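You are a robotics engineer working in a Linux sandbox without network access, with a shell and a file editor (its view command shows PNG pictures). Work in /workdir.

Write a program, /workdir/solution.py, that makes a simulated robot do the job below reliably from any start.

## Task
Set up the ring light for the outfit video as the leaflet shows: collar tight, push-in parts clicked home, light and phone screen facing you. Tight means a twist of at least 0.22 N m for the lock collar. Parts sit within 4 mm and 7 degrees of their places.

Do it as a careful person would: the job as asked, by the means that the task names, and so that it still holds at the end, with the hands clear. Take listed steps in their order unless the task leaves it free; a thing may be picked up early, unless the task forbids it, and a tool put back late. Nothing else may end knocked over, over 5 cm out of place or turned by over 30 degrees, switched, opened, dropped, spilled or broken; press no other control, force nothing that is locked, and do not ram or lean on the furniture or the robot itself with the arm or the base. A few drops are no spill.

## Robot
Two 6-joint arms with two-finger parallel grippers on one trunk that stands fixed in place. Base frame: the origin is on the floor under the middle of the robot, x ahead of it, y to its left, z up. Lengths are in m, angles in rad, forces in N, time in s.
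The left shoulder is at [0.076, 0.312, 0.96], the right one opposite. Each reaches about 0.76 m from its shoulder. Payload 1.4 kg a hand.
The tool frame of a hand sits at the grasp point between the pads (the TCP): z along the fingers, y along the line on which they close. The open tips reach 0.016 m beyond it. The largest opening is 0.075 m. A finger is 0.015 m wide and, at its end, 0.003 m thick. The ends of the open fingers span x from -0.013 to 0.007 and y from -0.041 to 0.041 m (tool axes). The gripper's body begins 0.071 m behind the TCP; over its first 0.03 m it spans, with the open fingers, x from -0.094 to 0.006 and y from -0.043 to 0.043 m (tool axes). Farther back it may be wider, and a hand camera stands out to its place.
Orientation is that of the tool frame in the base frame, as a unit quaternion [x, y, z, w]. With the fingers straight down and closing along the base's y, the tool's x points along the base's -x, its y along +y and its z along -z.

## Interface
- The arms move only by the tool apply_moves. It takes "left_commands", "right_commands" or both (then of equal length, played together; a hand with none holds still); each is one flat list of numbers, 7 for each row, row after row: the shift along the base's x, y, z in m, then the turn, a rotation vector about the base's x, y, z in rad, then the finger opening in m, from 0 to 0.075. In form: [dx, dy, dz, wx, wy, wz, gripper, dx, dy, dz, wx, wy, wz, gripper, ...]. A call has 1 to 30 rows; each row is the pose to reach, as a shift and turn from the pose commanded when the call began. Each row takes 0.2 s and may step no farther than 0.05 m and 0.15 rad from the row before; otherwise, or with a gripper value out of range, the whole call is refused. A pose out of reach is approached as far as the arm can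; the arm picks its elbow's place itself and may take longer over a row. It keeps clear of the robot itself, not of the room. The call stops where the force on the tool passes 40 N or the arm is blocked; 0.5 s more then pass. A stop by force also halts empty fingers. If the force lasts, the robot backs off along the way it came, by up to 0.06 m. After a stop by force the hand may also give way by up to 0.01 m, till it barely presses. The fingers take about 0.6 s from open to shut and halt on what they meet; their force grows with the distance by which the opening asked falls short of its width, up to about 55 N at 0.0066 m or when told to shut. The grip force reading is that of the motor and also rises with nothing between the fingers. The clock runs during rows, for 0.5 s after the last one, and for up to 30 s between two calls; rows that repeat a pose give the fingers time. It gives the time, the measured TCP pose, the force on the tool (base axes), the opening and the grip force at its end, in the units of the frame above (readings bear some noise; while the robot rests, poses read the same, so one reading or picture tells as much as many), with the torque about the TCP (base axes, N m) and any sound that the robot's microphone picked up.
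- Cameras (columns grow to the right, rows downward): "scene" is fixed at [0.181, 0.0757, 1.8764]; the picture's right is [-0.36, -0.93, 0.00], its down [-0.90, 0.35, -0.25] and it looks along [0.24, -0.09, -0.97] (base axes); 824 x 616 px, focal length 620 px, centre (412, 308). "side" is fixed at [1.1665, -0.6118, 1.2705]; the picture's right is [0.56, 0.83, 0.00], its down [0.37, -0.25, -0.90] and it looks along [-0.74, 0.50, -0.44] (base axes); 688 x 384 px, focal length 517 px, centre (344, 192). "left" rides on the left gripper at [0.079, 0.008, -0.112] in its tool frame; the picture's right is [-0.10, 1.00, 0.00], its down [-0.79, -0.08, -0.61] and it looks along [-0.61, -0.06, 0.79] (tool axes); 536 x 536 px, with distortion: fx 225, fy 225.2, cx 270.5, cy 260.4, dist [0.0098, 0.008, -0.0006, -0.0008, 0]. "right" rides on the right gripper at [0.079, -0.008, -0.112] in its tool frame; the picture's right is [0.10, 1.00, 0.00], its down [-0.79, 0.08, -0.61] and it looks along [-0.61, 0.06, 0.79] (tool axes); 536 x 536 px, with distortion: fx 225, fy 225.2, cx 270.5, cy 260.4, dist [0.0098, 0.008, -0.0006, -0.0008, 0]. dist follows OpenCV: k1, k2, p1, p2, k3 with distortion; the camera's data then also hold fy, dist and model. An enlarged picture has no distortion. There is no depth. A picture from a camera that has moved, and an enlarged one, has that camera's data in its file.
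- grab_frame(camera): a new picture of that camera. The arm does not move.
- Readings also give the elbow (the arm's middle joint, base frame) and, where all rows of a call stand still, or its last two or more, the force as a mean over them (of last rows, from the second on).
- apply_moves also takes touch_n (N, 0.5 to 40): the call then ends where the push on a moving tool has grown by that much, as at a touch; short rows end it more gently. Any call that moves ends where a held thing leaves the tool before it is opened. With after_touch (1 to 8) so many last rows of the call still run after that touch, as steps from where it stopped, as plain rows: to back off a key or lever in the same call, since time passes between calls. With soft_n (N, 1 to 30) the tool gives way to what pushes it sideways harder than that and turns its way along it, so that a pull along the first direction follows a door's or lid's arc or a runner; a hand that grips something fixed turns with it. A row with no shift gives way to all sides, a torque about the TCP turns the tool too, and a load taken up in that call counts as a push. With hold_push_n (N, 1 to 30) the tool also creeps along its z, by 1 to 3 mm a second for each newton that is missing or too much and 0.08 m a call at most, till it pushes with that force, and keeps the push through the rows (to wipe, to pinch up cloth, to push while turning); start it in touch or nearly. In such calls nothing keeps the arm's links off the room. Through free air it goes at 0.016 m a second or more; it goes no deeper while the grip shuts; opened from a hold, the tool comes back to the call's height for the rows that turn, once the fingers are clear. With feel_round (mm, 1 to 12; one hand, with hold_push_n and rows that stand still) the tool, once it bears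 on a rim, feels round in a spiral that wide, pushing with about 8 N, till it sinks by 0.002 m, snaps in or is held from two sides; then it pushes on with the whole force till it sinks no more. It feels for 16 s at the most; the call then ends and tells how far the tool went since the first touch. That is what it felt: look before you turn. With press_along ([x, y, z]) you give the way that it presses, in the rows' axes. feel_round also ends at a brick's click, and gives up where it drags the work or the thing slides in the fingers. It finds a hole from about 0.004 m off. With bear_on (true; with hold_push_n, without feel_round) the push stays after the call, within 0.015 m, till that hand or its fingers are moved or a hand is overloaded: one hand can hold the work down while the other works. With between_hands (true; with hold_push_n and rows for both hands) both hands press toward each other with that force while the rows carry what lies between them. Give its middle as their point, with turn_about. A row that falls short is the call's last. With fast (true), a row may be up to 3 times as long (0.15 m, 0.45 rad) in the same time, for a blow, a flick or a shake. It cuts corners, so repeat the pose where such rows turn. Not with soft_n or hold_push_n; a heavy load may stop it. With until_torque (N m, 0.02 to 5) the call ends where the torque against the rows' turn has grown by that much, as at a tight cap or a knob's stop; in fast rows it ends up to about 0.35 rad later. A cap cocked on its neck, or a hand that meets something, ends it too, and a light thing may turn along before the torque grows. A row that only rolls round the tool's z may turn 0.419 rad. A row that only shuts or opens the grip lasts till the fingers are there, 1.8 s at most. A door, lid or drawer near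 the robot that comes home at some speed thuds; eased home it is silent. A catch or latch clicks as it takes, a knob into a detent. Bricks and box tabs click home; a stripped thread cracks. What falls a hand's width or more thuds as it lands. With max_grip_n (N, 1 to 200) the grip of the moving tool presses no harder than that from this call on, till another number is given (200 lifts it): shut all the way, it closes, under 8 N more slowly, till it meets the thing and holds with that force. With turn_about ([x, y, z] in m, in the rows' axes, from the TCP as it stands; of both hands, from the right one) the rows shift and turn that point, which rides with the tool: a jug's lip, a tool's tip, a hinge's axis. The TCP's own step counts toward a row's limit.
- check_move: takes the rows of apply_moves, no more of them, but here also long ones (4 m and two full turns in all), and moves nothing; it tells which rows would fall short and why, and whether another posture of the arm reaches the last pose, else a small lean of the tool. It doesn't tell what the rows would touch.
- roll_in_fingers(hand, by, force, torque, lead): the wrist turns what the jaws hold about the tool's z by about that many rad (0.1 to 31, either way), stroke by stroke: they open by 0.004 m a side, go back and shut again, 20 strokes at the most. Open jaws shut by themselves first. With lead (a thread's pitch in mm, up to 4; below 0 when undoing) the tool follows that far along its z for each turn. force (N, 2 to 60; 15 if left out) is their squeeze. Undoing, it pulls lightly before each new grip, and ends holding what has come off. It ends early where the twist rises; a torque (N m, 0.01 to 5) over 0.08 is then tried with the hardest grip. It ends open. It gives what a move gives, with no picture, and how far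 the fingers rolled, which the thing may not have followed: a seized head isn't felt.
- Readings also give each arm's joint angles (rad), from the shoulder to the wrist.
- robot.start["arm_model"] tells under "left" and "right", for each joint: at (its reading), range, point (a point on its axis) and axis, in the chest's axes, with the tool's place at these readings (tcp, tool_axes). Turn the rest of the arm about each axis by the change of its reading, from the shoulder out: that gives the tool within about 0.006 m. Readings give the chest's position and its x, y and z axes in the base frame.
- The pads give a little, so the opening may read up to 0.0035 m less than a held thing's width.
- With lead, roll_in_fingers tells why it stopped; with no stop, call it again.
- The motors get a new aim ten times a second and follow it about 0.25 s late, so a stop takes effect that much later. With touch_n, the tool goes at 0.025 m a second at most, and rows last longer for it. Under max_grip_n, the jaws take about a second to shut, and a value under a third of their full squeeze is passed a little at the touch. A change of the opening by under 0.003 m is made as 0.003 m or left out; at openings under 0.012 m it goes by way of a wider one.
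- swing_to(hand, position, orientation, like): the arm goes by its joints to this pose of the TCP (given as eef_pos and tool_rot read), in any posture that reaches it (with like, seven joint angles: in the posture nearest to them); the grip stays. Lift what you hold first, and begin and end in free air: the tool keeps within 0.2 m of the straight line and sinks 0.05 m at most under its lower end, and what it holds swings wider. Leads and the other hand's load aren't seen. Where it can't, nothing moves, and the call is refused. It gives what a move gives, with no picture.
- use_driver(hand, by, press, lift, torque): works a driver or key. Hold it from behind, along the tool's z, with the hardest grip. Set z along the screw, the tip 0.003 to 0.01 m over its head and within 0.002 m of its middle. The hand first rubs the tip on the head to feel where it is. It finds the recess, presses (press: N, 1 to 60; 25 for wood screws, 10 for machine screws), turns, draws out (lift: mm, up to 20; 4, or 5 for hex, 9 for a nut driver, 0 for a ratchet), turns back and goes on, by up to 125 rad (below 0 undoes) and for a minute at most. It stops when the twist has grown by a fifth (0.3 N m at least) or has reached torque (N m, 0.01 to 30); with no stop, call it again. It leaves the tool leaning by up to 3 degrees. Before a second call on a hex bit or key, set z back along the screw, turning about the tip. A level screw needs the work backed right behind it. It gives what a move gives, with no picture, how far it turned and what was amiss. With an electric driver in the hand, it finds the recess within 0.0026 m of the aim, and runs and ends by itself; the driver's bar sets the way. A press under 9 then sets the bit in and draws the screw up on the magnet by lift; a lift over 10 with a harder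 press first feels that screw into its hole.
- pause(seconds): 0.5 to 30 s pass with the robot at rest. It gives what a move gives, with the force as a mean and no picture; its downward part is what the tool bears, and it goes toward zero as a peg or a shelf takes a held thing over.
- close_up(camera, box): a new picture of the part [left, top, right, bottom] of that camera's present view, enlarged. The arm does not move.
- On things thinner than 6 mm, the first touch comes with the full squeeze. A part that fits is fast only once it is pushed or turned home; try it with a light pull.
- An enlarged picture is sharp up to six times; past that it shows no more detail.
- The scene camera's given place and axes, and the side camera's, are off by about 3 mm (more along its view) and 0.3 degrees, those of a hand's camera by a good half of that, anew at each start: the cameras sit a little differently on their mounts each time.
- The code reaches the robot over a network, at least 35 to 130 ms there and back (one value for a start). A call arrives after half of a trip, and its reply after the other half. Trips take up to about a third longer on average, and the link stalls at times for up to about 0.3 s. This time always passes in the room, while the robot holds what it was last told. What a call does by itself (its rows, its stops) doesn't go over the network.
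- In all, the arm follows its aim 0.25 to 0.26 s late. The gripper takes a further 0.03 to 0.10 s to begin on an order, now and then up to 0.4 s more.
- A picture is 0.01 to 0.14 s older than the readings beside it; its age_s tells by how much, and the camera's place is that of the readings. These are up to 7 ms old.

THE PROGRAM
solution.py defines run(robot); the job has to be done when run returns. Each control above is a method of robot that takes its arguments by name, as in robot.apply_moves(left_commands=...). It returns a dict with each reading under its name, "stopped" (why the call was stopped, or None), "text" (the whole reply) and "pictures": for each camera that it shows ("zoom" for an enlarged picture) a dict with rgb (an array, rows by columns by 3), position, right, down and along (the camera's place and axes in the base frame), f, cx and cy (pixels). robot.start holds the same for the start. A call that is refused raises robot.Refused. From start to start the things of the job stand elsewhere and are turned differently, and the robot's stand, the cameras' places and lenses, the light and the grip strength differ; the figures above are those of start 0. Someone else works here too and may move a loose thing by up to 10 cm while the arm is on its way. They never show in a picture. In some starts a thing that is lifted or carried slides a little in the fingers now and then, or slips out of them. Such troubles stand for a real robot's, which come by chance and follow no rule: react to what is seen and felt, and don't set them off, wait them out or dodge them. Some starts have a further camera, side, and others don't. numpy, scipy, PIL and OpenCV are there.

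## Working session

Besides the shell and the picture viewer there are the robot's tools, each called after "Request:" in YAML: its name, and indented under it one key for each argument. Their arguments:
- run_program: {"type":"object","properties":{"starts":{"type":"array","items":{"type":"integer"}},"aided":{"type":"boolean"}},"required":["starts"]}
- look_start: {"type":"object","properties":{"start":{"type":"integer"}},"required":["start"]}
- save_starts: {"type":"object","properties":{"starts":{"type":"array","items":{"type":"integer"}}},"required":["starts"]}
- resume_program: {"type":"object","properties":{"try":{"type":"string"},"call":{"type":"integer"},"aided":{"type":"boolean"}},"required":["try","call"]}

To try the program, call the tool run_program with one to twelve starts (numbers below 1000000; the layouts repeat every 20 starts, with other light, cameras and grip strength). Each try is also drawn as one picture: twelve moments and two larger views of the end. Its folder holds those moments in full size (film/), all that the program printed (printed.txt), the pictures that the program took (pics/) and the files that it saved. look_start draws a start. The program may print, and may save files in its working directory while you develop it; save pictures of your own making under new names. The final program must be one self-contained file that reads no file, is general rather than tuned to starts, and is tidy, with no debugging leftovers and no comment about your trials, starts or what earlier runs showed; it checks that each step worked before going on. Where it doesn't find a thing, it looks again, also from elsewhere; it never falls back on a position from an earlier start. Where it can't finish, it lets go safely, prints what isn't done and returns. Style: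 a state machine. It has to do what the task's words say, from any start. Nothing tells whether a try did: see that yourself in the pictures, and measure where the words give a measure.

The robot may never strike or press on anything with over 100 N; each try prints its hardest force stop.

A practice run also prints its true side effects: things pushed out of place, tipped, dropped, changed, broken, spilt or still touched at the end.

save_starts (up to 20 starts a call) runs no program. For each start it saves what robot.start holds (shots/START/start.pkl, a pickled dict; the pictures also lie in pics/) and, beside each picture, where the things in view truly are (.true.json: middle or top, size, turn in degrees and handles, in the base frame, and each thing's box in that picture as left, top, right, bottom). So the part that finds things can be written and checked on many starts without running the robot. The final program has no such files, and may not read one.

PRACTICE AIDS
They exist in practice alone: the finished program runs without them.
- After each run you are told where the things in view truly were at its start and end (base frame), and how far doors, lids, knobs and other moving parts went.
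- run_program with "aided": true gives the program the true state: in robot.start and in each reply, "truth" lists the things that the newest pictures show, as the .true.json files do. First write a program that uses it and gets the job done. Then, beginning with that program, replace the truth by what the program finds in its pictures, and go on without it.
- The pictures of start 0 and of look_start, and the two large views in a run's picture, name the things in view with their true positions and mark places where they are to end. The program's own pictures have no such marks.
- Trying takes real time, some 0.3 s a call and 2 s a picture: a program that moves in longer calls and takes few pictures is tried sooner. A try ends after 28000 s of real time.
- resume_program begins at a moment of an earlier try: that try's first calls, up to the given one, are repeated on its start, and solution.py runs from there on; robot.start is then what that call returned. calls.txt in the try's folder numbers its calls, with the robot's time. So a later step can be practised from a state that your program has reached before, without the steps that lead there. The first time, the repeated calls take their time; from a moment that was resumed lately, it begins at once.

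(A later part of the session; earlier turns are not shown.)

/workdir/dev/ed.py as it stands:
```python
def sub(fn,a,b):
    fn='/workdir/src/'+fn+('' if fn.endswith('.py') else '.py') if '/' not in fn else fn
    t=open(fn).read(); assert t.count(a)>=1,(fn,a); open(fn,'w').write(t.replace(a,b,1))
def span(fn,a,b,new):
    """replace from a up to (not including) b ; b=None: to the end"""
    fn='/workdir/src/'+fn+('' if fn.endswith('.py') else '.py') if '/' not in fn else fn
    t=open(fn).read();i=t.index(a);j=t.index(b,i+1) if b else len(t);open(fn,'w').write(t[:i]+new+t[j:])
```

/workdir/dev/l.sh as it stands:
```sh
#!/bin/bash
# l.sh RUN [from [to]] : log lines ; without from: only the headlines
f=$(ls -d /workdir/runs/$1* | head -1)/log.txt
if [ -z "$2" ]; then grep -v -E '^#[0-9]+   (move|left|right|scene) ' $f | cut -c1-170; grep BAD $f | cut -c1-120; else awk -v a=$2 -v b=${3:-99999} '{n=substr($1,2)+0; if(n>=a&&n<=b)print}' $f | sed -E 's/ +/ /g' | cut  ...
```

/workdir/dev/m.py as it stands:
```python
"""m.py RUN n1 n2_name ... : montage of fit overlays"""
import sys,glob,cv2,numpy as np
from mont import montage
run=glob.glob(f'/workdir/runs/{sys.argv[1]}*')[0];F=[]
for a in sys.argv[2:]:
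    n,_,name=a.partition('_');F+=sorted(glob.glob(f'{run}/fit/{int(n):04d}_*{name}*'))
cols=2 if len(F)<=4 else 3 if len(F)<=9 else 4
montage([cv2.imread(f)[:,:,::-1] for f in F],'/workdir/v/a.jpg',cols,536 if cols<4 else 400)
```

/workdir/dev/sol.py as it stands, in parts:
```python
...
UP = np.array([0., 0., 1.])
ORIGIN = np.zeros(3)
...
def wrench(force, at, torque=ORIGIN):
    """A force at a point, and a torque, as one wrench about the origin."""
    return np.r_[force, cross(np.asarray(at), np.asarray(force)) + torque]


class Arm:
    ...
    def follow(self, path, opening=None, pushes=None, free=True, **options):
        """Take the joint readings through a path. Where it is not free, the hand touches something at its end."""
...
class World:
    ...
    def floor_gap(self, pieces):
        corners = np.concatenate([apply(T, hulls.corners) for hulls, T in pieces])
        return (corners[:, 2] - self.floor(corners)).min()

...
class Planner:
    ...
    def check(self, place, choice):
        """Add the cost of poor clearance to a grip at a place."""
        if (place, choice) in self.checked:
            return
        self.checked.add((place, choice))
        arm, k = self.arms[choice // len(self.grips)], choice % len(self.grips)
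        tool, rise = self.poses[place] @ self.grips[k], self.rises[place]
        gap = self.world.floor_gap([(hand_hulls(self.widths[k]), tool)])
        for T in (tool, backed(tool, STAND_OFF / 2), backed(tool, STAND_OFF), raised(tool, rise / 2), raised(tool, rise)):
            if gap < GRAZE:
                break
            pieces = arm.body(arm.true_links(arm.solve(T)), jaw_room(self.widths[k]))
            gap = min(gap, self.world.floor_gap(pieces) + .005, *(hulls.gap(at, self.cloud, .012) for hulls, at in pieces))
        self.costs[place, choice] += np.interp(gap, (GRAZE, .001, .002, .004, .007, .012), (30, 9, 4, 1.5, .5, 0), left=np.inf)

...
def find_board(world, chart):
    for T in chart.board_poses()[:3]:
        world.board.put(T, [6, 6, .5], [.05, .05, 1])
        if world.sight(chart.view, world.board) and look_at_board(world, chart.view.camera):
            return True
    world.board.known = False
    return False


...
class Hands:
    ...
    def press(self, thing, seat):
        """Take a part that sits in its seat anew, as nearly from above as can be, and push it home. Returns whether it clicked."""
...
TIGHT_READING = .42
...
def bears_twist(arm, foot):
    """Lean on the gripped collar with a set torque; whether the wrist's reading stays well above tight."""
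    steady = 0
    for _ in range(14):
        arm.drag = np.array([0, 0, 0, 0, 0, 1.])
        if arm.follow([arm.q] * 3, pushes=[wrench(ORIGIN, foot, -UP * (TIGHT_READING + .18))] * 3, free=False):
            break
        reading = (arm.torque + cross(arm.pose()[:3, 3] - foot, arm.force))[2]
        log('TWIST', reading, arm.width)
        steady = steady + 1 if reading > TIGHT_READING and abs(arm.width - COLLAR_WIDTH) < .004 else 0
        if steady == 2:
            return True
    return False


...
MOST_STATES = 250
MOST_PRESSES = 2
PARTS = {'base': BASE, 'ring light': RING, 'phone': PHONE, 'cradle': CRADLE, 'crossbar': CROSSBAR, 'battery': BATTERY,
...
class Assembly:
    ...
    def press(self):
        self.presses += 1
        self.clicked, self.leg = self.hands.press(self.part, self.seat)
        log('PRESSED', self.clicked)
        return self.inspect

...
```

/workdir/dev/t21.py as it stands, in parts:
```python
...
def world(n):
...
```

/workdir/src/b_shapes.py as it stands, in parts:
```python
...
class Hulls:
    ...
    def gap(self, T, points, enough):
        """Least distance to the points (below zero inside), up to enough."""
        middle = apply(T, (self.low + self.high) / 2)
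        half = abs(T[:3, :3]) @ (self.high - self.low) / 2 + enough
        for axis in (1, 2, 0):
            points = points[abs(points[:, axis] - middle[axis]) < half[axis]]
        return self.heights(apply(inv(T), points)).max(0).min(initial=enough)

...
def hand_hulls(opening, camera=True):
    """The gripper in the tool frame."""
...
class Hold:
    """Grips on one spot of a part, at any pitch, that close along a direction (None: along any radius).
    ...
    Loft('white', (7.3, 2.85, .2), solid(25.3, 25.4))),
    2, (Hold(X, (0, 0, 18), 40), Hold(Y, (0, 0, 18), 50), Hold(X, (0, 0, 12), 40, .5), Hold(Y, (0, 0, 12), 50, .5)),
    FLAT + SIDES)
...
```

```bash
cd /workdir/dev; ./l.sh 039_start48 100 260 2>/dev/null | grep -v settle | grep -vE '^#[0-9]+ +scene' | cut -c1-165 | head -130
```

```text
#100 move right 6 line take at [ 436. -491. 774.] short [ 0.7 -0.8 5. ] 0.2deg F [ 2. -1. -3.] w49.5
#101 right battery ok q0.74 s0 n656 moved [-0.5 -0.8 0.9] 0.1deg err [-8.8 -4.7 3.2] cpu0.2
#101 STATE insert battery t 140.9 wall 203
#103 move right 40 travel line_up at [387. -7. 810.] short [ 0.2 2.3 -3.8] 0.4deg F [-4. -5. -0.] w49.5
#104 right base ok q0.71 s1 n509 moved [ 0.3 -0.2 1.7] 0.2deg err [-3.7 -3.6 0.8] cpu0.1
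#104 right battery ok q0.76 s0 n428 moved [ 0. -0.1 -0. ] 0.3deg err [-3.3 -4.8 0.2] cpu0.1
#105 move right 6 line line_up at [389. -2. 788.] short [-3.4 -2.1 -1.8] 0.5deg F [1. 0. 0.] w49.5
#109 right base ok q0.73 s1 n355 moved [ 0.1 -0.2 1.3] 0.2deg err [-3.7 -3.6 0.9] cpu0.1
#109 right battery ok q0.77 s0 n655 moved [ 0. -0.1 0.2] 0.2deg err [-3.4 -4.8 1. ] cpu0.1
#109 DOUBT 0.6533731538202198
#110 move right 3 line line_up at [384. -4. 780.] short [0.3 1.9 0.2] 0.1deg F [ 1. 1. -1.] w49.5
#111 right base ok q0.73 s1 n359 moved [ 0.5 -0.4 -0.1] 0.1deg err [-3.7 -3.6 0.9] cpu0.1
#111 right battery ok q0.77 s0 n656 moved [-0. -0. 0.] 0.0deg err [-3. -4.3 0.6] cpu0.0
#114 move right 7 line insert at [386. -4. 776.] short [-1. -0.9 -8.1] 0.7deg F [-0. 0. 2.] w49.5
#116 move right 4 push insert at [386. -3. 771.] short [ 0.4 -0.7 -3.2] 0.1deg F [ 0. 0. 12.] w49.5 push [-0. -0. -7.]
#118 right base ok q0.76 s0 n508 moved [-0.1 0.4 -0.2] 0.2deg err [-3.7 -3.6 0.9] cpu0.1
#118 right battery ok q0.76 s0 n365 moved [ 0.1 0.5 -0.6] 0.7deg err [-3.4 -4.3 -0.1] cpu0.0
#118 HEIGHT [ 0.22 -0.39 4.74 7.15 -25.28 4.23]
#120 move right 6 push insert at [385. -4. 767.] short [-0.2 -1.1 0.7] 0.1deg F [-0. 1. 17.] w49.5 push [ -0. -0. -14.]
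#121 move right 4 push insert at [386. -3. 766.] short [-1.3 -0.3 1.6] 0.5deg F [ 2. 2. 19.] w49.5 push [ -0. -0. -20.]
#122 move right 4 push insert at [384. -3. 765.] short [ 1.1 -2. 3.6] 0.5deg F [-1. -1. 28.] w49.5 push [ -0. -0. -26.]
#123 move right 3 push insert at [383. -4. 763.] short [1.3 0.3 4.9] 0.5deg F [ 2. 2. 30.] w49.5 push [ -0. -0. -30.]
#125 right base ok q0.76 s0 n509 moved [0.4 0.4 0.1] 0.1deg err [-3.7 -3.6 0.9] cpu0.1
#125 right battery ok q0.76 s0 n348 moved [ 0. 0.6 -0.7] 0.9deg err [-3.5 -3.8 -0.1] cpu0.0
#125 HEIGHT [ 0.18 0.2 1.76 19.57 -34.85 6.19]
#128 move right 8 line let_go at [386. -3. 823.] short [-0.2 2.6 2.9] 0.6deg F [ 0. -0. -2.] w67.5
#128 STATE inspect battery t 175.8 wall 258
#129 right base ok q0.72 s1 n536 moved [-0.5 -0.3 1.1] 0.1deg err [-3.7 -3.6 0.9] cpu0.1
#129 right battery ok q0.75 s0 n380 moved [-0.1 -0.1 1. ] 0.6deg err [-3.6 -3.8 0.5] cpu0.0
#129 SEATED battery True False [-92.29 -35.95 19.27] tilt 2.3
#129 STATE press battery t 175.8 wall 259
#129 PLAN battery 1/2:l2>2 w 0.04 cpu1.2
#130 move right 29 travel park at [ 185. -471. 1111.] short [-0.2 -2.3 -5. ] 1.5deg F [ 2. -0. 2.] w67.5
#131 move left 24 travel grip at [385. -0. 816.] short [-1. -1.4 1.4] 1.5deg F [-1. 1. 0.] w58.0
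#132 left battery ok q0.77 s1 n641 moved [-0.7 -1.8 -2.3] 0.9deg err [-4.2 -5.3 0. ] cpu0.1
#133 move left 4 line grip at [382. -3. 787.] short [ 1.9 -0.3 2.1] 0.4deg F [ 3. -2. 0.] w58.0
#134 left battery ok q0.74 s0 n637 moved [-0.3 -0.3 -0.4] 0.6deg err [-4.3 -5.5 -0.1] cpu0.2
#135 move left 5 line grip at [384. -4. 767.] short [ 0.3 0.5 -0.3] 0.2deg F [-2. 3. 1.] w58.0
#137 SETBACK the fingers missed the battery in ['press', 'press', 'grip']
#137 STATE recover battery t 195.3 wall 278
#139 move left 8 line get_clear at [383. -4. 820.] short [-1. 1. 2.5] 0.1deg F [ 4. -2. -2.] w75.0
#140 STATE survey battery t 200.1 wall 281
#141 move left 24 travel park at [ 145. 465. 1102.] short [-0.5 0.8 -5.3] 1.2deg F [2. 0. 2.] w75.0
#153 STATE inspect battery t 205.6 wall 304
#154 move right 23 travel visit at [387. 6. 844.] short [-0.3 -0.1 1.8] 1.5deg F [ 0. -1. 2.] w75.0
#155 right base ok q0.66 s0 n482 moved [-0.7 0.5 -0.1] 0.1deg err [-4.1 -3.5 0.9] cpu0.3
#155 right battery ok q0.76 s0 n423 moved [0.7 1.4 0.6] 0.4deg err [-4.1 -4. 0.6] cpu0.1
#155 SEATED battery True False [-91.88 -35.98 19.54] tilt 1.9
#155 STATE press battery t 214.7 wall 310
#155 PLAN battery 1/2:l2>2 w 0.05 cpu0.8
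#156 move right 24 travel park at [ 183. -473. 1106.] short [ 1.5 0.4 -0.2] 1.3deg F [ 0. 0. -2.] w75.0
#158 move left 32 travel grip at [382. 3. 816.] short [ 3. -2.8 1.7] 1.0deg F [-2. 2. 0.] w68.0
#159 left battery ok q0.72 s0 n679 moved [-1.6 -1.6 -1.1] 0.2deg err [-4.9 -5.2 0.5] cpu0.1
#160 move left 4 line grip at [387. -3. 790.] short [-2.5 1.1 -0.7] 0.4deg F [-1. 2. 0.] w68.0
#161 left battery ok q0.73 s0 n680 moved [-0.3 -0.4 -0.8] 0.1deg err [-5. -5.5 0.4] cpu0.1
#162 move left 5 line grip at [386. -4. 769.] short [-0.8 1.6 -1.3] 0.2deg F [-1. -0. 2.] w68.0
#166 SETBACK the fingers missed the battery in ['press', 'press', 'grip']
#166 STATE recover battery t 237.0 wall 331
#168 move left 8 line get_clear at [385. -4. 820.] short [-0.7 -0.1 2.7] 0.2deg F [-1. 1. -2.] w75.0
#169 STATE survey battery t 241.4 wall 335
#171 move left 32 travel park at [ 147. 463. 1102.] short [-1.7 2.5 -5.8] 1.3deg F [ 1. -0. -1.] w75.0
#183 STATE inspect battery t 249.1 wall 356
#184 move right 23 travel visit at [387. 7. 844.] short [-0.7 -0.3 2.6] 1.6deg F [ 1. -1. 1.] w75.0
#185 right base ok q0.67 s0 n478 moved [-0.4 0.6 0.1] 0.1deg err [-4.2 -3.4 0.9] cpu0.4
#185 right battery ok q0.76 s0 n426 moved [0.9 1.4 0.3] 0.2deg err [-4.2 -4. 0.8] cpu0.1
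#185 SEATED battery True False [-91.72 -36.1 19.68] tilt 1.7
#186 STATE fetch second battery t 257.8 wall 363
#186 PLAN second battery 1/2:r1>0 w 0.05 cpu1.2
#187 move right 17 travel grip at [ 477. -303. 811.] short [ 2.2 -0.3 -0.6] 0.9deg F [-4. -1. 1.] w68.0
#188 right second battery ok q0.74 s2 n680 moved [ 1.7 -3.9 -1.6] 1.5deg err [-4.4 -5.3 1.6] cpu0.1
#189 move right 5 line grip at [ 479. -308. 777.] short [-1.2 -0.6 -0.3] 0.3deg F [-1. 0. 1.] w68.0
#190 right second battery ok q0.75 s0 n680 moved [ 0.1 -0.7 -0.8] 0.5deg err [-4.3 -5.7 1.2] cpu0.1
#191 move right 5 line grip at [ 478. -309. 755.] short [ 0.1 0.1 -0.8] 0.2deg F [ 2. -0. 1.] w68.0
#193 move right 6 line take at [ 476. -309. 787.] short [1.7 0.1 3.1] 0.2deg F [ 0. 1. -4.] w49.3
#194 right second battery ok q0.76 s0 n637 moved [1.5 0. 0.5] 0.8deg err [-4. -5.7 2.2] cpu0.2
#194 STATE insert second battery t 270.8 wall 377
#195 move right 17 travel line_up at [387. -74. 811.] short [-0.3 1.6 -1.7] 0.4deg F [-2. -2. -1.] w49.3
#196 right base ok q0.59 s0 n408 moved [ 0.6 -0.1 0.2] 0.1deg err [-4.1 -3.5 0.9] cpu0.4
#196 right second battery ok q0.74 s5 n470 moved [ 0.1 -0.5 -3.7] 0.5deg err [-3.4 -5.1 2.5] cpu0.1
#197 move right 6 line line_up at [386. -71. 791.] short [-0.7 1.6 1.6] 0.1deg F [ 0. -1. 1.] w49.3
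#200 right base ok q0.70 s3 n216 moved [ 0.9 -2. 0.6] 0.2deg err [-4. -3.6 0.9] cpu0.1
#200 right second battery ok q0.76 s1 n636 moved [-0.1 0.8 -1.2] 0.4deg err [-3.3 -4.5 1. ] cpu0.1
#200 DOUBT 0.6945356494546954
#201 move right 4 line line_up at [384. -69. 787.] short [ 1.1 0.2 -0.1] 0.5deg F [-3. -2. -0.] w49.3
#202 right base ok q0.68 s0 n244 moved [ 0.2 -0.2 0. ] 0.1deg err [-4. -3.6 0.9] cpu0.2
#202 right second battery ok q0.76 s0 n636 moved [-0. 0.1 -0.2] 0.1deg err [-3.8 -4.8 0.8] cpu0.1
#206 move right 7 line insert at [387. -70. 782.] short [-1.5 -1.2 -6.3] 0.5deg F [-1. 1. 4.] w49.3
#208 move right 4 push insert at [386. -69. 779.] short [ 1.4 -1.5 -3.7] 0.4deg F [-1. -2. 12.] w49.3 push [-0. -0. -7.]
#210 right base ok q0.64 s1 n414 moved [-0.4 0.1 0.1] 0.3deg err [-4. -3.6 0.9] cpu0.3
#210 right second battery ok q0.76 s0 n406 moved [-0. 0.5 -0.6] 0.6deg err [-4.1 -4.4 0.6] cpu0.0
#210 HEIGHT [ 0.39 -0.62 5.31 1.52 -16.62 8.31]
#212 move right 6 push insert at [386. -70. 775.] short [-0.4 -2.2 1.1] 0.5deg F [ 2. 1. 17.] w49.3 push [ -0. -0. -14.]
#213 SAYS ['heard: snap']
#213 move right 4 push insert at [386. -70. 773.] short [ 0.3 -2.5 2.8] 0.7deg F [ 1. 1. 19.] w49.3 push [ -0. -0. -20.]
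#217 move right 8 line let_go at [385. -72. 829.] short [0.9 2.2 1.7] 0.2deg F [ 0. -0. -2.] w67.3
#217 STATE inspect second battery t 298.6 wall 417
#218 right base ok q0.62 s0 n460 moved [0. 0.1 1. ] 0.1deg err [-4.1 -3.6 0.9] cpu0.3
#218 right second battery ok q0.75 s1 n446 moved [-1.2 -0.4 0.6] 0.5deg err [-4.3 -4.4 0.6] cpu0.1
#218 SEATED second battery True True [-23.48 -35.83 17.39] tilt 1.2
#220 STATE survey remote t 298.6 wall 420
#221 move right 29 travel park at [ 185. -471. 1107.] short [-0.6 -1.8 -2.2] 0.8deg F [ 1. 1. -1.] w67.3
#231 spot collar [ 370. -372. 738.] 0.86
#232 guises 0.50/0.24/-0.11/98 0.48/0.25/-0.10/81 0.54/0.60/0.25/179 0.54/0.59/0.34/1 0.54/0.60/0.25/179
#233 STATE fetch remote t 305.9 wall 442
#234 move right 25 travel visit at [ 600. -319. 830.] short [0.7 0.3 0.8] 0.7deg F [-5. 1. 1.] w67.3
#235 guises 0.48/0.56/0.22/82 0.40/0.56/0.32/2 0.46/0.67/0.37/2 0.47/0.70/0.40/2 0.41/0.51/0.13/178 0.46/0.64/0.18/179 0.40/0.59/0.35/2
#235 right remote ok q0.69 s0 n240 moved [ 0. 0.1 -0. ] 0.0deg err [-4.2 -4.1 -4.1] cpu0.2
#236 move right 3 travel visit at [ 604. -317. 833.] short [0.1 0.5 1.3] 0.2deg F [-4. 1. -1.] w67.3
#237 guises 0.43/0.55/0.22/84 0.41/0.60/0.35/1 0.46/0.69/0.39/2 0.47/0.71/0.41/1 0.41/0.55/0.16/178 0.46/0.66/0.20/178 0.41/0.61/0.37/1
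#237 right remote ok q0.71 s0 n244 moved [ 0. 0. -0.] 0.0deg err [-3.9 -4.2 -1.9] cpu0.2
#237 PLAN remote 0/8:r35>35,r5>5 w 0.032 cpu0.6
#238 move right 16 travel grip at [ 611. -255. 810.] short [-1. 1. -0.4] 0.6deg F [ 4. 1. -1.] w50.3
#239 right remote ok q0.67 s1 n264 moved [-0.6 -1.5 -0.5] 1.4deg err [-4. -5.6 -0.9] cpu0.2
#240 move right 5 line grip at [ 626. -258. 785.] short [ 2. -3. -0.2] 0.3deg F [-1. 1. 1.] w50.3
#241 right remote ok q0.71 s0 n264 moved [-0.4 -0.7 -0.9] 0.2deg err [-4.1 -5.9 -1.1] cpu0.1
#242 move right 6 line grip at [ 638. -270. 764.] short [1.2 0.7 1.8] 0.1deg F [-6. -0. 2.] w50.3
#246 move right 6 line take at [ 640. -269. 796.] short [0.3 0.1 4.5] 0.2deg F [ 0. 0. -2.] w31.2
#247 right remote ok q0.68 s0 n239 moved [-1.5 -0.3 -1.5] 0.3deg err [-4.3 -5.6 -0.1] cpu0.3
#249 move right 33 travel set_down at [ 492. -298. 809.] short [-1. -0.1 -4.9] 0.2deg F [ 5. -0. -1.] w31.0
#250 right remote ok q0.68 s0 n238 moved [ 0.1 -0.6 0.4] 0.8deg err [-5.4 -3.8 -0.7] cpu0.1
#251 move right 7 line set_down at [ 490. -299. 778.] short [-0.1 0.6 -0.6] 0.4deg F [2. 0. 2.] w31.0
#252 move right 7 line set_down at [ 490. -300. 766.] short [-0.4 1.4 -1.3] 0.5deg F [ 0. -0. 3.] w31.0
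#255 move right 8 line let_go at [ 487. -329. 808.] short [ 1.6 -1.6 3.6] 0.4deg F [-0. 1. -2.] w49.0
#256 right remote ok q0.68 s1 n263 moved [-2.8 0.5 2.1] 0.3deg err [-4.7 -2.9 -0.3] cpu0.3
#257 STATE fetch remote t 350.2 wall 492
#259 move right 33 travel visit at [ 497. -315. 845.] short [-0.1 2.7 -2.9] 0.9deg F [-1. -1. -1.] w49.0
#260 guises 0.48/0.67/0.37/0 0.52/0.69/0.51/0 0.52/0.69/0.51/0 0.52/0.69/0.51/0 0.48/0.68/0.21/179 0.35/0.49/0.11/179 0.48/0.67/0.37/0
#260 right remote ok q0.69 s0 n369 moved [-0. -0. -0.] 0.0deg err [-5.7 -3.6 -1.1] cpu0.2
#260 PLAN remote 0/0:r5>5 w 0.032 cpu0.1
```

```bash
cd /workdir/dev; sed -n 218,232p ../src/b_shapes.py; sed -n 262,282p ../src/b_shapes.py; grep -n 'FINGERTIP' ../src/*.py | head -4; sed -n 313,326p ../src/b_shapes.py; sed -n 334,351p ../src/b_shapes.py; grep -E '^#(136|137|165|166) ' ../runs/039_start48/raw.txt | grep -o 'left_width[^|]*'; ./l.sh 039_start48 85 100 | grep -v settle | cut -c1-150; python m.py 039_start48 118_battery 125_battery 129_battery 134_battery
```

```text
@dataclass
class Hold:
    """Grips on one spot of a part, at any pitch, that close along a direction (None: along any radius).

    Rough ones will do to move the part about, but not to seat it.
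    """
    closing: tuple
    spot: tuple
    width: float
    cost: float = 0.
    pad: float = -1.
    rough: bool = False


@dataclass(eq=False)
        for hold in self.holds:
            width = hold.width * MM
            hand = hand_hulls(min(width + .014, OPEN))
            needed = min(.004, (OPEN - width) / 2 - .001)
            ways = [hold.closing, np.negative(hold.closing)] if hold.closing else turn(2, np.arange(24) * PI / 12)[:, :3, 0]
            for (n, way), pitch, (depth, cost) in itertools.product(enumerate(ways), pitches, GRIP_DEPTHS):
                T = shift(np.array(hold.spot) * MM) @ inv(upright(way)) @ turn(0, PI / 2)
                T = T @ turn(1, pitch + self.round * (n % 3) * PI / 54) @ shift([-hold.pad * MM, 0, -depth])
                if hand.gap(T, self.shape.cloud, .005) > needed and hand_hulls(width).gap(T, buttons, .02) > .012:
                    found.append((T, width, hold.cost + cost, hold.rough))
        return tuple(map(np.array, zip(*found)))


def band_hold(bearing, slant):
    """A grip on the ring's band, so far round from its top, that is slanted from its rims toward its faces."""
    outward = np.array([np.sin(bearing), 0, np.cos(bearing)])
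    closing = outward * np.cos(slant) + [0, np.sin(slant), 0]
    return Hold(tuple(closing), 68 * outward + [0, -1, 103], 25 * np.cos(slant) + 18 * np.sin(slant), 1 + 2 * abs(bearing), -4.)


GRIP_DEPTHS = ((.001, 0.), (.006, .15), (.0105, .6))
../src/b_shapes.py:215:FINGERTIP = np.array([-.001, 0, .015])
../src/j_screw.py:16:    return shift((.0065 + .007 * abs(np.sin(tilt))) * UP) @ turn(2, yaws) @ turn(1, PI - tilt) @ shift(-FINGERTIP)
KNOB = Kind(Shape(
    Loft('copper', 13, [(12, None), (12, 10), (0, 10), (0, 0), (14.9, 0), (19, .94), (19, None)])),
    24, (Hold(None, (0, 0, 10), 26), Hold(None, (0, 0, 15), 26, .8), Hold(Z, (0, 0, 9.5), 19, 1)), FLAT + SIDES[:1])
COLLAR = Kind(Shape(
    Loft('copper', 19, [(0, 10.7), (0, 1), (1, 0), (15, 0), (16, 1), (16, 10.7), (0, 10.7)], crease=40)),
    24, (Hold(None, (0, 0, 9), 38), Hold(None, (0, 0, 13), 38, .8), Hold(Z, (0, 0, 8), 16, 1)), FLAT + SIDES[:1])
MICROPHONE = Kind(Shape(
    Loft('grey', 4, solid(0, 14.2, (1.4, 2))),
    Loft('grey', 11, solid(14.2, 46, (2, 2))),
    Loft('grey', 10, solid(46, 78, head=(3.1, 4.9)))),
    24, (Hold(None, (0, 0, 36), 22), Hold(None, (0, 0, 60), 20, .3)), SIDES[:1])
WINDSHIELD = Kind(Shape(
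    Loft('red', 18, [(32, None), (32, 7), (3, 7), (0, 5.1), (0, 2.1), (3, 0), (30.3, 0), (38.2, 2), (44, 9.4), (44, None)])),
    24, (Hold(None, (0, 0, 22), 36),), FLAT[:1] + SIDES[:1], .005, 30., .006)
CRADLE = Kind(Shape(
    Loft('white', (6, 6, .5), solid(0, 15.3, (1.2, 2))),
    Loft('white', (39.8, 8.6, 1), solid(15.3, 17.6)),
    Loft('white', (39.9, 8.7, 4), tube(17.6, 40.4, 3.6, 1.9)),
    Loft('white', (13.84, 1.67, 1), solid(40.4, 78), (0, 7.47, 0))),
    1, (Hold(Y, (0, 0, 30), 17.4), Hold(X, (0, 7.47, 58), 27.7, 1)), SIDES[2:], loose=False)
RING = Kind(Shape(
    Loft('black', 80, [(-8.15, 25), (-8.15, 0), (5.23, 0), (5.23, 25), (-8.15, 25)], (0, 0, 103), tipped=True),
    Loft('white', 80, [(5.23, 25), (5.23, 0), (10.44, 2), (10.44, 23), (5.23, 25)], (0, 0, 103), tipped=True),
    Loft('black', (9, 9, 3), tube(0, 17, 3.7)),
    Loft('black', (11, 9, 1), solid(17, 26))),
    1, (Hold(Y, (0, -1, 170.5), 18.6), *[band_hold(*np.radians(angles)) for angles in itertools.product(
        (0, -25, 25, -55, 55, -90, 90), (0, 30, 42, 54))]), SIDES[2:], .1, loose=False)
PHONE = Kind(Shape(
    Loft('pink', (35, 4, 2.5), solid(0, 142, (1.5, 2), (1.5, 3))),
    Loft('black', (33.1, 67.1, .3), solid(4, 4.2), (0, 0, 71.1), tipped=True)),
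    1, (Hold(Y, (0, 0, 122), 8), Hold(X, (0, 0, 115), 70, 7), Hold(X, (0, 0, 71), 70, 7)), SIDES[2:], .15, loose=False,
    thin=True)
left_width: 0.0473 
left_width: 0.0653 
left_width: 0.0573 
left_width: 0.075 
#85 scene collar ok q0.59 s2 n392 moved [-6.8 -5.9 -0.3] 0.3deg err [-4.4 -3.2 0.2] cpu0.1
#86 scene knob ok q0.71 s0 n163 moved [-1.6 -0.1 0.1] 0.3deg err [-3.9 -3.4 0.7] cpu0.0
#87 scene windshield ok q0.71 s1 n249 moved [-4.7 -7.5 0.9] 0.4deg err [-5.8 -1.6 1.9] cpu0.1
#88 scene microphone ok q0.64 s1 n239 moved [-8.1 -2.9 -0.2] 0.4deg err [-5. -3.5 0.3] cpu0.2
#89 STATE place_base battery t 122.2 wall 187
#90 STATE fetch battery t 122.2 wall 188
#91 move right 15 travel visit at [ 470. -499. 821.] short [-0.8 1.6 -1.5] 0.5deg F [-1. -0. 2.] w48.3
#92 guises 0.44/0.62/0.26/176 0.42/0.69/0.77/1 0.43/0.69/0.78/1 0.42/0.70/0.79/1 0.44/0.62/0.22/178 0.44/0.62/0.21/178 0.42/0.70/0.79/1
#92 right battery ok q0.70 s0 n680 moved [-0. 0. 0.] 0.1deg err [-7.1 -4.8 1.8] cpu0.2
#92 PLAN battery 1/2:r5>5 w 0.05 cpu0.9
#93 move right 7 travel grip at [ 444. -491. 797.] short [ 1.3 -1.8 3.2] 0.3deg F [-6. 3. 0.] w68.3
#94 right battery ok q0.75 s1 n680 moved [-2.2 0.2 2.8] 0.9deg err [-9. -4.8 1.6] cpu0.1
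#95 move right 4 line grip at [ 439. -492. 767.] short [ 0.9 -1.1 0.9] 0.7deg F [-4. 4. 2.] w68.3
#96 right battery ok q0.74 s0 n680 moved [-0.3 -0.1 0.3] 0.4deg err [-9.2 -4.9 1.7] cpu0.1
#97 move right 5 line grip at [ 440. -494. 749.] short [-2.3 1.5 -3.1] 0.4deg F [ 4. -2. 1.] w68.3
#100 move right 6 line take at [ 436. -491. 774.] short [ 0.7 -0.8 5. ] 0.2deg F [ 2. -1. -3.] w49.5
```

View /workdir/v/a.jpg

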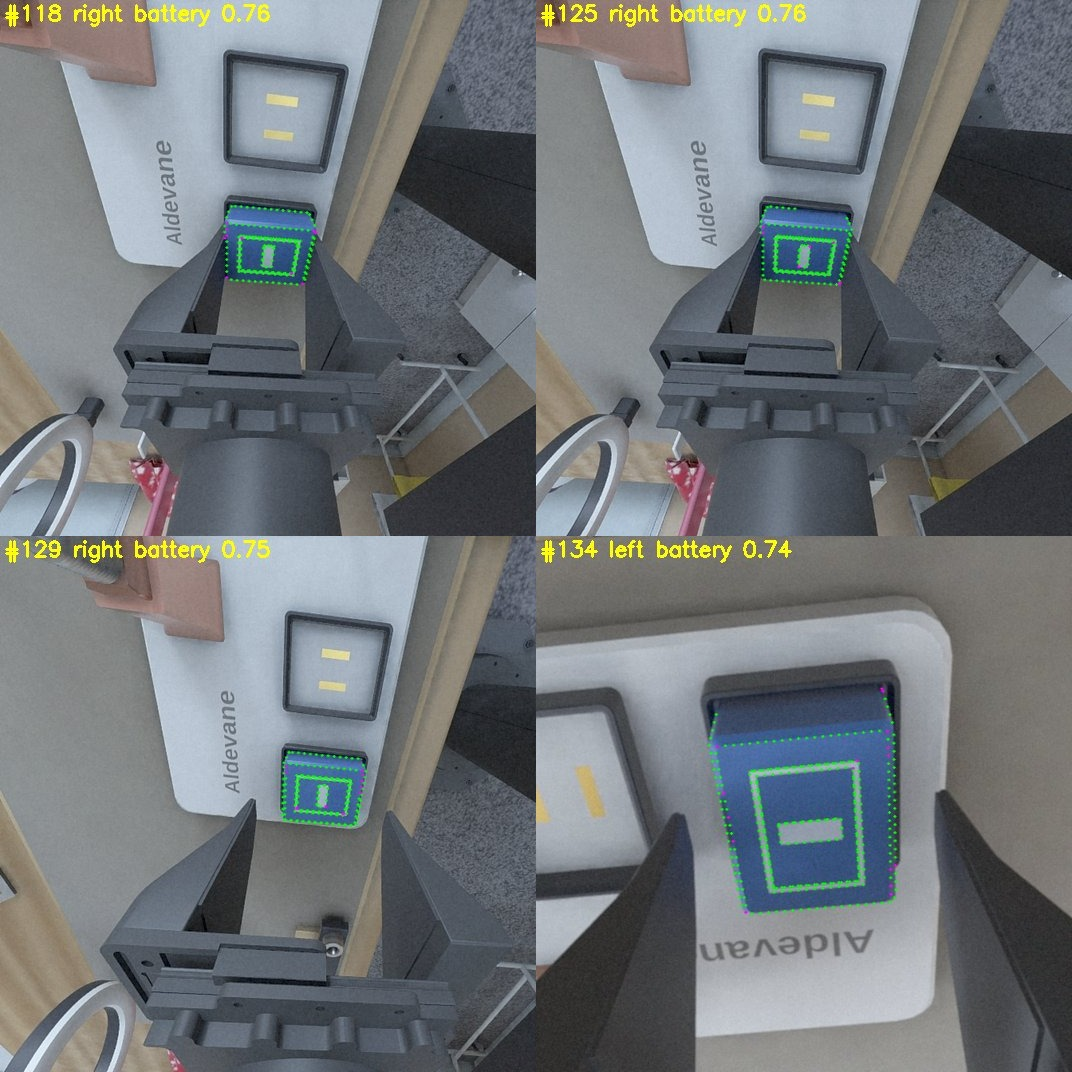

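```bash
cd /workdir/dev; cat > /tmp/e.py <<'EOF'
from ed import *
sub('f_plan','''        gap = self.world.floor_gap([(hand_hulls(self.widths[k]), tool)])
''','''        gap = self.world.gap([(hand_hulls(self.widths[k] + slack), tool) for slack in (0, .008)], self.cloud, .012)
''')
sub('b_shapes','Hold(X, (0, 0, 18), 40), Hold(Y, (0, 0, 18), 50)','Hold(X, (0, 0, 20), 40), Hold(Y, (0, 0, 20), 50)')
sub('k_job','''        self.presses += 1
        self.clicked, self.leg = self.hands.press(self.part, self.seat)
''','''        self.clicked, self.leg = self.hands.press(self.part, self.seat)
        self.presses += 1
''')
sub('k_job','MOST_PRESSES = 2','MOST_PRESSES = 3')
EOF
./py /tmp/e.py; grep -n -A16 'def hand_hulls' ../src/b_shapes.py; ./l.sh 039_start47 660 950 | grep -E 'TWIST' | awk '{printf "%s %.2f/%.1f  ", $1,$3,$4*1000} END{print ""}' | fold -w 200 | head -24;  ./l.sh 039_start47 660 686 | grep -v TWIST | cut -c1-170| head -24; for r in 42 48 51 52 53 54 55; do ./l.sh 039_start$r | grep TWIST | awk '{printf "%.2f/%.1f ", $3,$4*1000} END{print ""}'; done
```

```text
201:def hand_hulls(opening, camera=True):
202-    """The gripper in the tool frame."""
203-    key = round(opening / MM), camera
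204-    if key not in _hands:
205-        fingers = [(piece + [0, key[0] * MM / 2, 0]) * [1, side, 1] for piece in FINGER for side in (-1, 1)]
206-        _hands[key] = Hulls(*fingers, *PALM, *([CAMERA_STALK, CAMERA_CASE] if camera else []))
207-    return _hands[key]
208-
209-
210-# ---------------------------------------------------------------------------------------------------------------------
211-# The parts. Each has its origin under its middle and its front toward -y, as it stands in the finished stand.
212-
213-OPEN = .075
214-X, Y, Z = (1, 0, 0), (0, 1, 0), (0, 0, 1)
215-FINGERTIP = np.array([-.001, 0, .015])
216-
217-
#668 0.37/35.6  #669 0.40/35.6  #670 0.42/35.6  #671 0.37/35.6  #672 0.36/35.6  #673 0.35/35.6  #674 0.40/35.6  #675 0.35/35.6  #676 0.37/35.6  #677 0.37/35.6  #678 0.43/35.6  #679 0.42/35.6  #680 0.3
7/35.6  #681 0.40/35.6  #691 0.25/35.9  #692 0.23/35.9  #693 0.31/35.9  #694 0.32/35.9  #695 0.29/35.9  #696 0.24/35.9  #697 0.29/35.9  #698 0.35/35.9  #699 0.34/35.9  #700 0.34/35.9  #701 0.30/35.9  
#702 0.29/35.9  #703 0.29/35.9  #704 0.30/35.9  #714 0.14/36.2  #715 0.11/35.9  #716 0.24/35.9  #717 0.29/35.9  #718 0.26/35.9  #719 0.32/35.6  #720 0.35/35.6  #721 0.44/35.6  #722 0.41/35.6  #723 0.3
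7/35.6  #724 0.45/35.6  #725 0.42/35.6  #726 0.37/35.6  #727 0.36/35.6  #737 0.11/36.2  #738 0.04/35.9  #739 0.25/35.9  #740 0.21/35.9  #741 0.26/35.9  #742 0.28/35.9  #743 0.29/35.9  #744 0.35/35.9  
#745 0.32/35.9  #746 0.28/35.9  #747 0.27/35.9  #748 0.34/35.9  #749 0.41/35.9  #750 0.45/35.9  #760 0.14/35.9  #761 0.25/35.9  #762 0.29/35.9  #763 0.33/35.9  #764 0.34/35.9  #765 0.31/35.9  #766 0.3
5/35.9  #767 0.33/35.6  #768 0.35/35.6  #769 0.27/35.6  #770 0.41/35.6  #771 0.36/35.6  #772 0.35/35.6  #773 0.37/35.6  #782 0.16/36.2  #783 0.25/35.9  #784 0.26/35.9  #785 0.30/35.9  #786 0.34/35.9  
#787 0.30/35.9  #788 0.29/35.9  #789 0.26/35.9  #790 0.29/35.9  #791 0.26/35.9  #792 0.26/35.9  #793 0.27/35.9  #794 0.33/35.9  #795 0.31/35.9  #804 0.16/35.9  #805 0.18/35.9  #806 0.29/35.6  #807 0.3
3/35.6  #808 0.35/35.6  #809 0.29/35.6  #810 0.39/35.6  #811 0.37/35.6  #812 0.37/35.6  #813 0.37/35.6  #814 0.40/35.6  #815 0.34/35.6  #816 0.35/35.6  #817 0.39/35.6  #827 0.21/35.9  #828 0.30/35.9  
#829 0.34/35.9  #830 0.32/35.9  #831 0.29/35.9  #832 0.34/35.9  #833 0.28/35.9  #834 0.35/35.9  #835 0.33/35.9  #836 0.36/35.9  #837 0.36/35.9  #838 0.31/35.9  #839 0.27/35.9  #840 0.26/35.9  #848 0.2
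4/36.5  #849 0.21/36.2  #850 0.28/36.2  #851 0.14/36.2  #852 0.18/35.9  #853 0.30/35.9  #854 0.38/35.9  #855 0.38/35.9  #856 0.35/35.9  #857 0.37/35.9  #858 0.39/35.9  #859 0.39/35.9  #860 0.39/35.9  
#861 0.43/35.9  #869 0.19/36.2  #870 0.14/36.2  #871 0.09/35.9  #872 0.14/35.9  #873 0.14/35.9  #874 0.29/35.6  #875 0.21/35.6  #876 0.32/35.6  #877 0.30/35.6  #878 0.25/35.6  #879 0.34/35.6  #880 0.3
4/35.6  #881 0.39/35.6  #882 0.37/35.6  #891 0.02/36.2  #892 0.16/35.9  #893 0.21/35.9  #894 0.21/35.6  #895 0.29/35.6  #896 0.31/35.6  #897 0.42/35.6  #898 0.34/35.6  #899 0.37/35.6  #900 0.38/35.6  
#901 0.37/35.6  #902 0.32/35.6  #903 0.39/35.6  #904 0.42/35.6  #913 0.12/35.9  #914 0.18/35.9  #915 0.24/35.6  #916 0.35/35.6  #917 0.24/35.6  #918 0.25/35.6  #919 0.36/35.6  #920 0.37/35.6  #921 0.4
0/35.6  #922 0.39/35.6  #923 0.38/35.6  #924 0.33/35.6  #925 0.38/35.6  #926 0.39/35.6  #936 0.25/35.6  #937 0.34/35.6  #938 0.39/35.6  #939 0.39/35.6  #940 0.47/35.6  #941 0.45/35.6  
#660 move right 13 screw_down screw at [528. -11. 843.] short [-0.3 -0.5 -2.1] 0.7deg F [-8. -3. 0.] w55.6
#661 right base ok q0.63 s0 n266 moved [ 0.2 0.1 -0.2] 0.1deg err [ 8.2 -0.4 0.3] cpu0.2
#661 right collar ok q0.71 s0 n163 moved [-0. -0.1 -0.3] 0.1deg err [ 8.3 -0. -1.5] cpu0.0
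#661 COLLAR -0.94781222438102 None
#662 move right 3 line screw_down at [530. -14. 839.] short [-1. 0.2 -1.9] 0.2deg F [-3. -2. 0.] w55.6
#662 settle [-1. 0.23 -1.87 -0.25 -2.24 -3.46] [1 0 0 1 1 1] [ 6.63 0. -0. 4.11 18.35 3.81]
#663 move right 2 settle screw_down at [530. -16. 838.] short [-0.7 0.2 -0.4] 0.1deg F [0. 0. 0.] w55.6
#663 settle [-1.43 2. -1.48 14.04 -0.12 3.03] [0 0 1 1 1 0] [ 0. 0. 7.87 -8.91 -14.55 0. ]
#664 move right 2 settle screw_down at [529. -14. 839.] short [-0.5 0.2 -1.9] 0.1deg F [4. 2. 2.] w55.6
#666 SAYS ['stopped in row 4 (right hand): the torque grew by the amount asked; the commanded pose is now the measured one']
#667 move right 29 screw_down screw at [527. -14. 839.] short [-3.8 9.7 -2.2] 82.0deg F [ 1. 0. -1.] w35.6 push [-0. -0. -0.] {'until_torque': 0.3}
#668 move right 3 bears_twist screw_down at [528. -16. 838.] short [-1.2 2.8 1.2] 0.9deg F [-4. -2. -3.] w35.6 push [0. 0. 0.]
#669 move right 3 bears_twist screw_down at [528. -16. 838.] short [-0.1 0.2 0.1] 0.2deg F [-2. 1. -1.] w35.6 push [0. 0. 0.]
#670 move right 3 bears_twist screw_down at [528. -16. 838.] short [ 0. -0. -0.] 0.1deg F [-1. 1. -1.] w35.6 push [0. 0. 0.]
#671 move right 3 bears_twist screw_down at [528. -16. 838.] short [ 0. -0. 0.] 0.0deg F [-0. 1. -0.] w35.6 push [0. 0. 0.]
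#672 move right 3 bears_twist screw_down at [528. -16. 838.] short [ 0. -0. 0.] 0.0deg F [-0. 2. -0.] w35.6 push [0. 0. 0.]
#673 move right 3 bears_twist screw_down at [528. -16. 838.] short [ 0.1 -0. -0. ] 0.1deg F [0. 2. 1.] w35.6 push [0. 0. 0.]
#674 move right 3 bears_twist screw_down at [528. -16. 839.] short [-0.2 -0.1 -1. ] 0.1deg F [1. 2. 0.] w35.6 push [0. 0. 0.]
#675 move right 3 bears_twist screw_down at [528. -16. 838.] short [0.2 0.2 1.1] 0.2deg F [-2. 0. -0.] w35.6 push [0. 0. 0.]
#676 move right 3 bears_twist screw_down at [528. -16. 838.] short [0. 0. 0.] 0.0deg F [ 0. 1. -0.] w35.6 push [0. 0. 0.]
#677 move right 3 bears_twist screw_down at [528. -16. 838.] short [-0.3 -0.3 -0.1] 0.1deg F [1. 1. 0.] w35.6 push [0. 0. 0.]
#678 move right 3 bears_twist screw_down at [528. -16. 838.] short [ 0. 0. -0.] 0.0deg F [-0. 0. -1.] w35.6 push [0. 0. 0.]
#679 move right 3 bears_twist screw_down at [528. -16. 838.] short [ 0. -0. -0.] 0.1deg F [ 1. 1. -0.] w35.6 push [0. 0. 0.]
#680 move right 3 bears_twist screw_down at [528. -16. 838.] short [-0.2 0.3 0.1] 0.1deg F [-1. 0. -0.] w35.6 push [0. 0. 0.]
0.32/35.7 0.42/35.7 0.44/35.7 0.49/35.7 
0.37/36.0 0.43/36.0 0.46/36.0 
0.30/35.8 0.42/35.8 0.43/35.8 0.48/35.8 
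0.40/36.7 0.50/36.7 0.44/36.7 
0.33/35.7 0.45/35.7 0.44/35.7 
0.25/36.0 0.32/36.0 0.38/36.0 0.44/36.0 0.44/36.0 
0.43/36.6 0.53/36.6 
```

```bash
cd /workdir/dev; cat > /tmp/e.py <<'EOF'
from ed import *
span('j_screw','    steady = 0\n','        reading = ','''    steady, lead = 0, TIGHT_READING + .18
    for _ in range(14):
        arm.drag = np.array([0, 0, 0, 0, 0, 1.])
        if arm.follow([arm.q] * 3, pushes=[wrench(ORIGIN, foot, -UP * lead)] * 3, free=False):
            break
''')
sub('j_screw','''            return True
    return False
''','''            return True
        lead += .02 * (reading < TIGHT_READING + .03)
    return False
''')
EOF
./py /tmp/e.py; ./l.sh 039_start42 76 235 | grep -E 'SLIDE|drag|stopped|STATE|SETBACK|let_go|line grip' | sed 's/(the readings.*//; s/; the commanded.*//; s/move //; s/ tilt.*z 0.7/ z.7/' | cut -c1-135; echo; ./l.sh 039_start53 76 100 | grep -E 'SLIDE|drag|stopped|STATE|SETBACK|let_go|line grip' | sed 's/(the readings.*//; s/; the commanded.*//; s/move //; s/ tilt.*z 0.7/ z.7/' | cut -c1-135
```

```text
#78 STATE place_base battery t 126.2 wall 185
#83 right 4 line grip at [515. -36. 793.] short [-1.8 1. 2.4] 0.4deg F [-3. -3. 1.] w47.0
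#85 right 5 line grip at [511. -22. 778.] short [2.2 1.7 0.7] 0.6deg F [-1. -0. 1.] w47.0
#90 right 6 drag slide at [476. -53. 780.] short [-1.8 -6.6 0.3] 1.0deg F [10. 10. -0.] w30.2 push [-5. -5. -0.]
#91 SLIDE miss [ 8.71 -0.01 -19.27] z.7264625488501194 False
#92 right 6 drag slide at [463. -68. 783.] short [ 2.8 -4.5 -2.6] 1.8deg F [ 3. 2. -1.] w31.9 push [0. 0. 0.]
#93 SLIDE miss [ 6.16 -2.14 -171.13] z.7288531229178701 False
#94 SAYS ['stopped in row 5 (right hand): the force on the tool passed its limit at 40 N 
#95 right 5 drag slide at [458. -50. 786.] short [21.1 -9.5 -6.2] 11.3deg F [-1. -0. -1.] w30.7 push [0. 0. 0.]
#99 right 8 line let_go at [440. -75. 830.] short [-2.9 -1.8 -1.3] 0.2deg F [ 2. 2. -0.] w48.7
#103 STATE survey battery t 167.3 wall 243
#117 STATE place_base battery t 167.3 wall 264
#120 right 4 line grip at [445. -73. 794.] short [2.2 3.1 1.8] 0.5deg F [-2. -2. 2.] w48.7
#122 right 5 line grip at [453. -55. 779.] short [0.7 0.6 1.1] 0.4deg F [-2. -1. 2.] w48.7
#127 SAYS ['stopped in row 10 (right hand): the force on the tool passed its limit at 40 N 
#128 right 6 drag slide at [462. -36. 779.] short [11.2 5.9 0.3] 4.6deg F [2. 1. 0.] w30.7 push [0. 0. 0.]
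#132 right 8 line let_go at [440. -63. 821.] short [-2.2 -1.5 -1. ] 0.3deg F [ 2. 2. -1.] w48.7
#136 STATE survey battery t 203.3 wall 310
#150 STATE place_base battery t 203.3 wall 330
#153 right 5 line grip at [448. -57. 790.] short [2.7 2.5 4.4] 0.4deg F [-2. -1. 1.] w48.7
#155 right 5 line grip at [457. -39. 780.] short [ 2.6 -0.4 0.4] 0.5deg F [-4. -2. 2.] w48.7
#160 right 6 drag slide at [465. -45. 780.] short [ 9.4 -6.8 0.4] 4.2deg F [-2. -4. 8.] w31.3 push [0. 0. 0.]
#162 SETBACK the base is not in the fingers in ['place_base', 'slide', 'drag', 'check_hold']
#162 STATE recover battery t 225.8 wall 351
#165 STATE survey battery t 232.5 wall 357
#180 STATE place_base battery t 238.1 wall 380
#183 right 4 line grip at [452. -63. 792.] short [2.4 4. 3.8] 0.6deg F [-4. -4. 3.] w46.1
#185 right 5 line grip at [464. -45. 782.] short [-2.1 -0.8 -2.7] 0.9deg F [-1. -1. 1.] w46.1
#188 right 6 drag slide at [468. -26. 781.] short [11.2 -6.7 -1.2] 3.4deg F [-8. -4. 5.] w31.6 push [0. 0. 0.]
#189 SLIDE miss [ 9.79 5.46 -252.52] z.7278456569546259 False
#190 SAYS ['stopped in row 4 (right hand): the force on the tool passed its limit at 40 N 
#191 right 6 drag slide at [472. -9. 784.] short [ 40.3 -28.6 -4.2] 30.4deg F [-1. -2. -2.] w31.0 push [0. 0. 0.]
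#195 right 8 line let_go at [443. -22. 827.] short [-1.7 -0.8 0.7] 0.3deg F [ 4. 4. -2.] w49.0
#199 STATE survey battery t 273.8 wall 420
#213 STATE place_base battery t 273.8 wall 440
#217 right 5 line grip at [471. -21. 795.] short [0.6 0. 1.4] 0.4deg F [ 1. 0. -1.] w45.8
#219 right 5 line grip at [464. -9. 779.] short [-0.1 -0.2 0.8] 0.2deg F [ 4. 0. -0.] w45.8
#221 right 6 drag slide at [472. -31. 780.] short [ 8. -13.3 0.5] 2.4deg F [4. 4. 0.] w30.7 push [0. 0. 0.]
#222 SLIDE miss [ 19.56 6.6 -78.06] z.7291418805912248 False
#223 right 6 drag slide at [493. -49. 778.] short [16.3 -5.6 1.7] 3.8deg F [-1. 1. -1.] w33.9 push [0. 0. 0.]
#224 SLIDE miss [ -7.69 -0.62 -211.23] z.7284628163459482 False
#225 right 6 drag slide at [514. -38. 782.] short [ 24.8 -24.5 -1.7] 7.1deg F [ 5. 5. -3.] w35.4 push [0. 0. 0.]
#226 SLIDE miss [ -0.78 1.79 -314.06] z.7282343856575824 True
#229 right 8 line let_go at [495. -64. 823.] short [-0.9 -1.1 1.8] 0.2deg F [ 7. 2. -1.] w53.4
#233 STATE survey battery t 312.9 wall 484

#78 left 4 line grip at [485. -12. 795.] short [-2.2 0.9 -1.1] 0.2deg F [ 0. -2. -0.] w47.0
#80 left 5 line grip at [497. -8. 777.] short [1.6 1.6 0.8] 0.2deg F [-4. 3. 2.] w47.0
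#83 left 6 drag slide at [457. 29. 776.] short [0.1 1. 4. ] 0.3deg F [ 8. -7. 0.] w30.4 push [-5. 5. 0.]
#84 SLIDE miss [ -0.32 -2.84 -23.98] z.723880167673729 False
#85 left 6 drag slide at [469. 34. 779.] short [ 6.8 -8.6 1.2] 4.5deg F [-12. 4. 9.] w32.8 push [0. 0. 0.]
#86 SLIDE miss [ 4.04 -0.17 -263.98] z.7252807718081481 False
#87 SAYS ['stopped in row 7 (left hand): the force on the tool passed its limit at 40 N 
#88 left 6 drag slide at [515. 38. 783.] short [-15.5 -35.1 -3. ] 13.1deg F [-1. 0. 1.] w31.0 push [0. 0. 0.]
#92 left 8 line let_go at [490. 60. 824.] short [-1.4 0.9 1.5] 0.2deg F [ 3. -1. -2.] w49.0
#96 STATE survey battery t 142.5 wall 206
```

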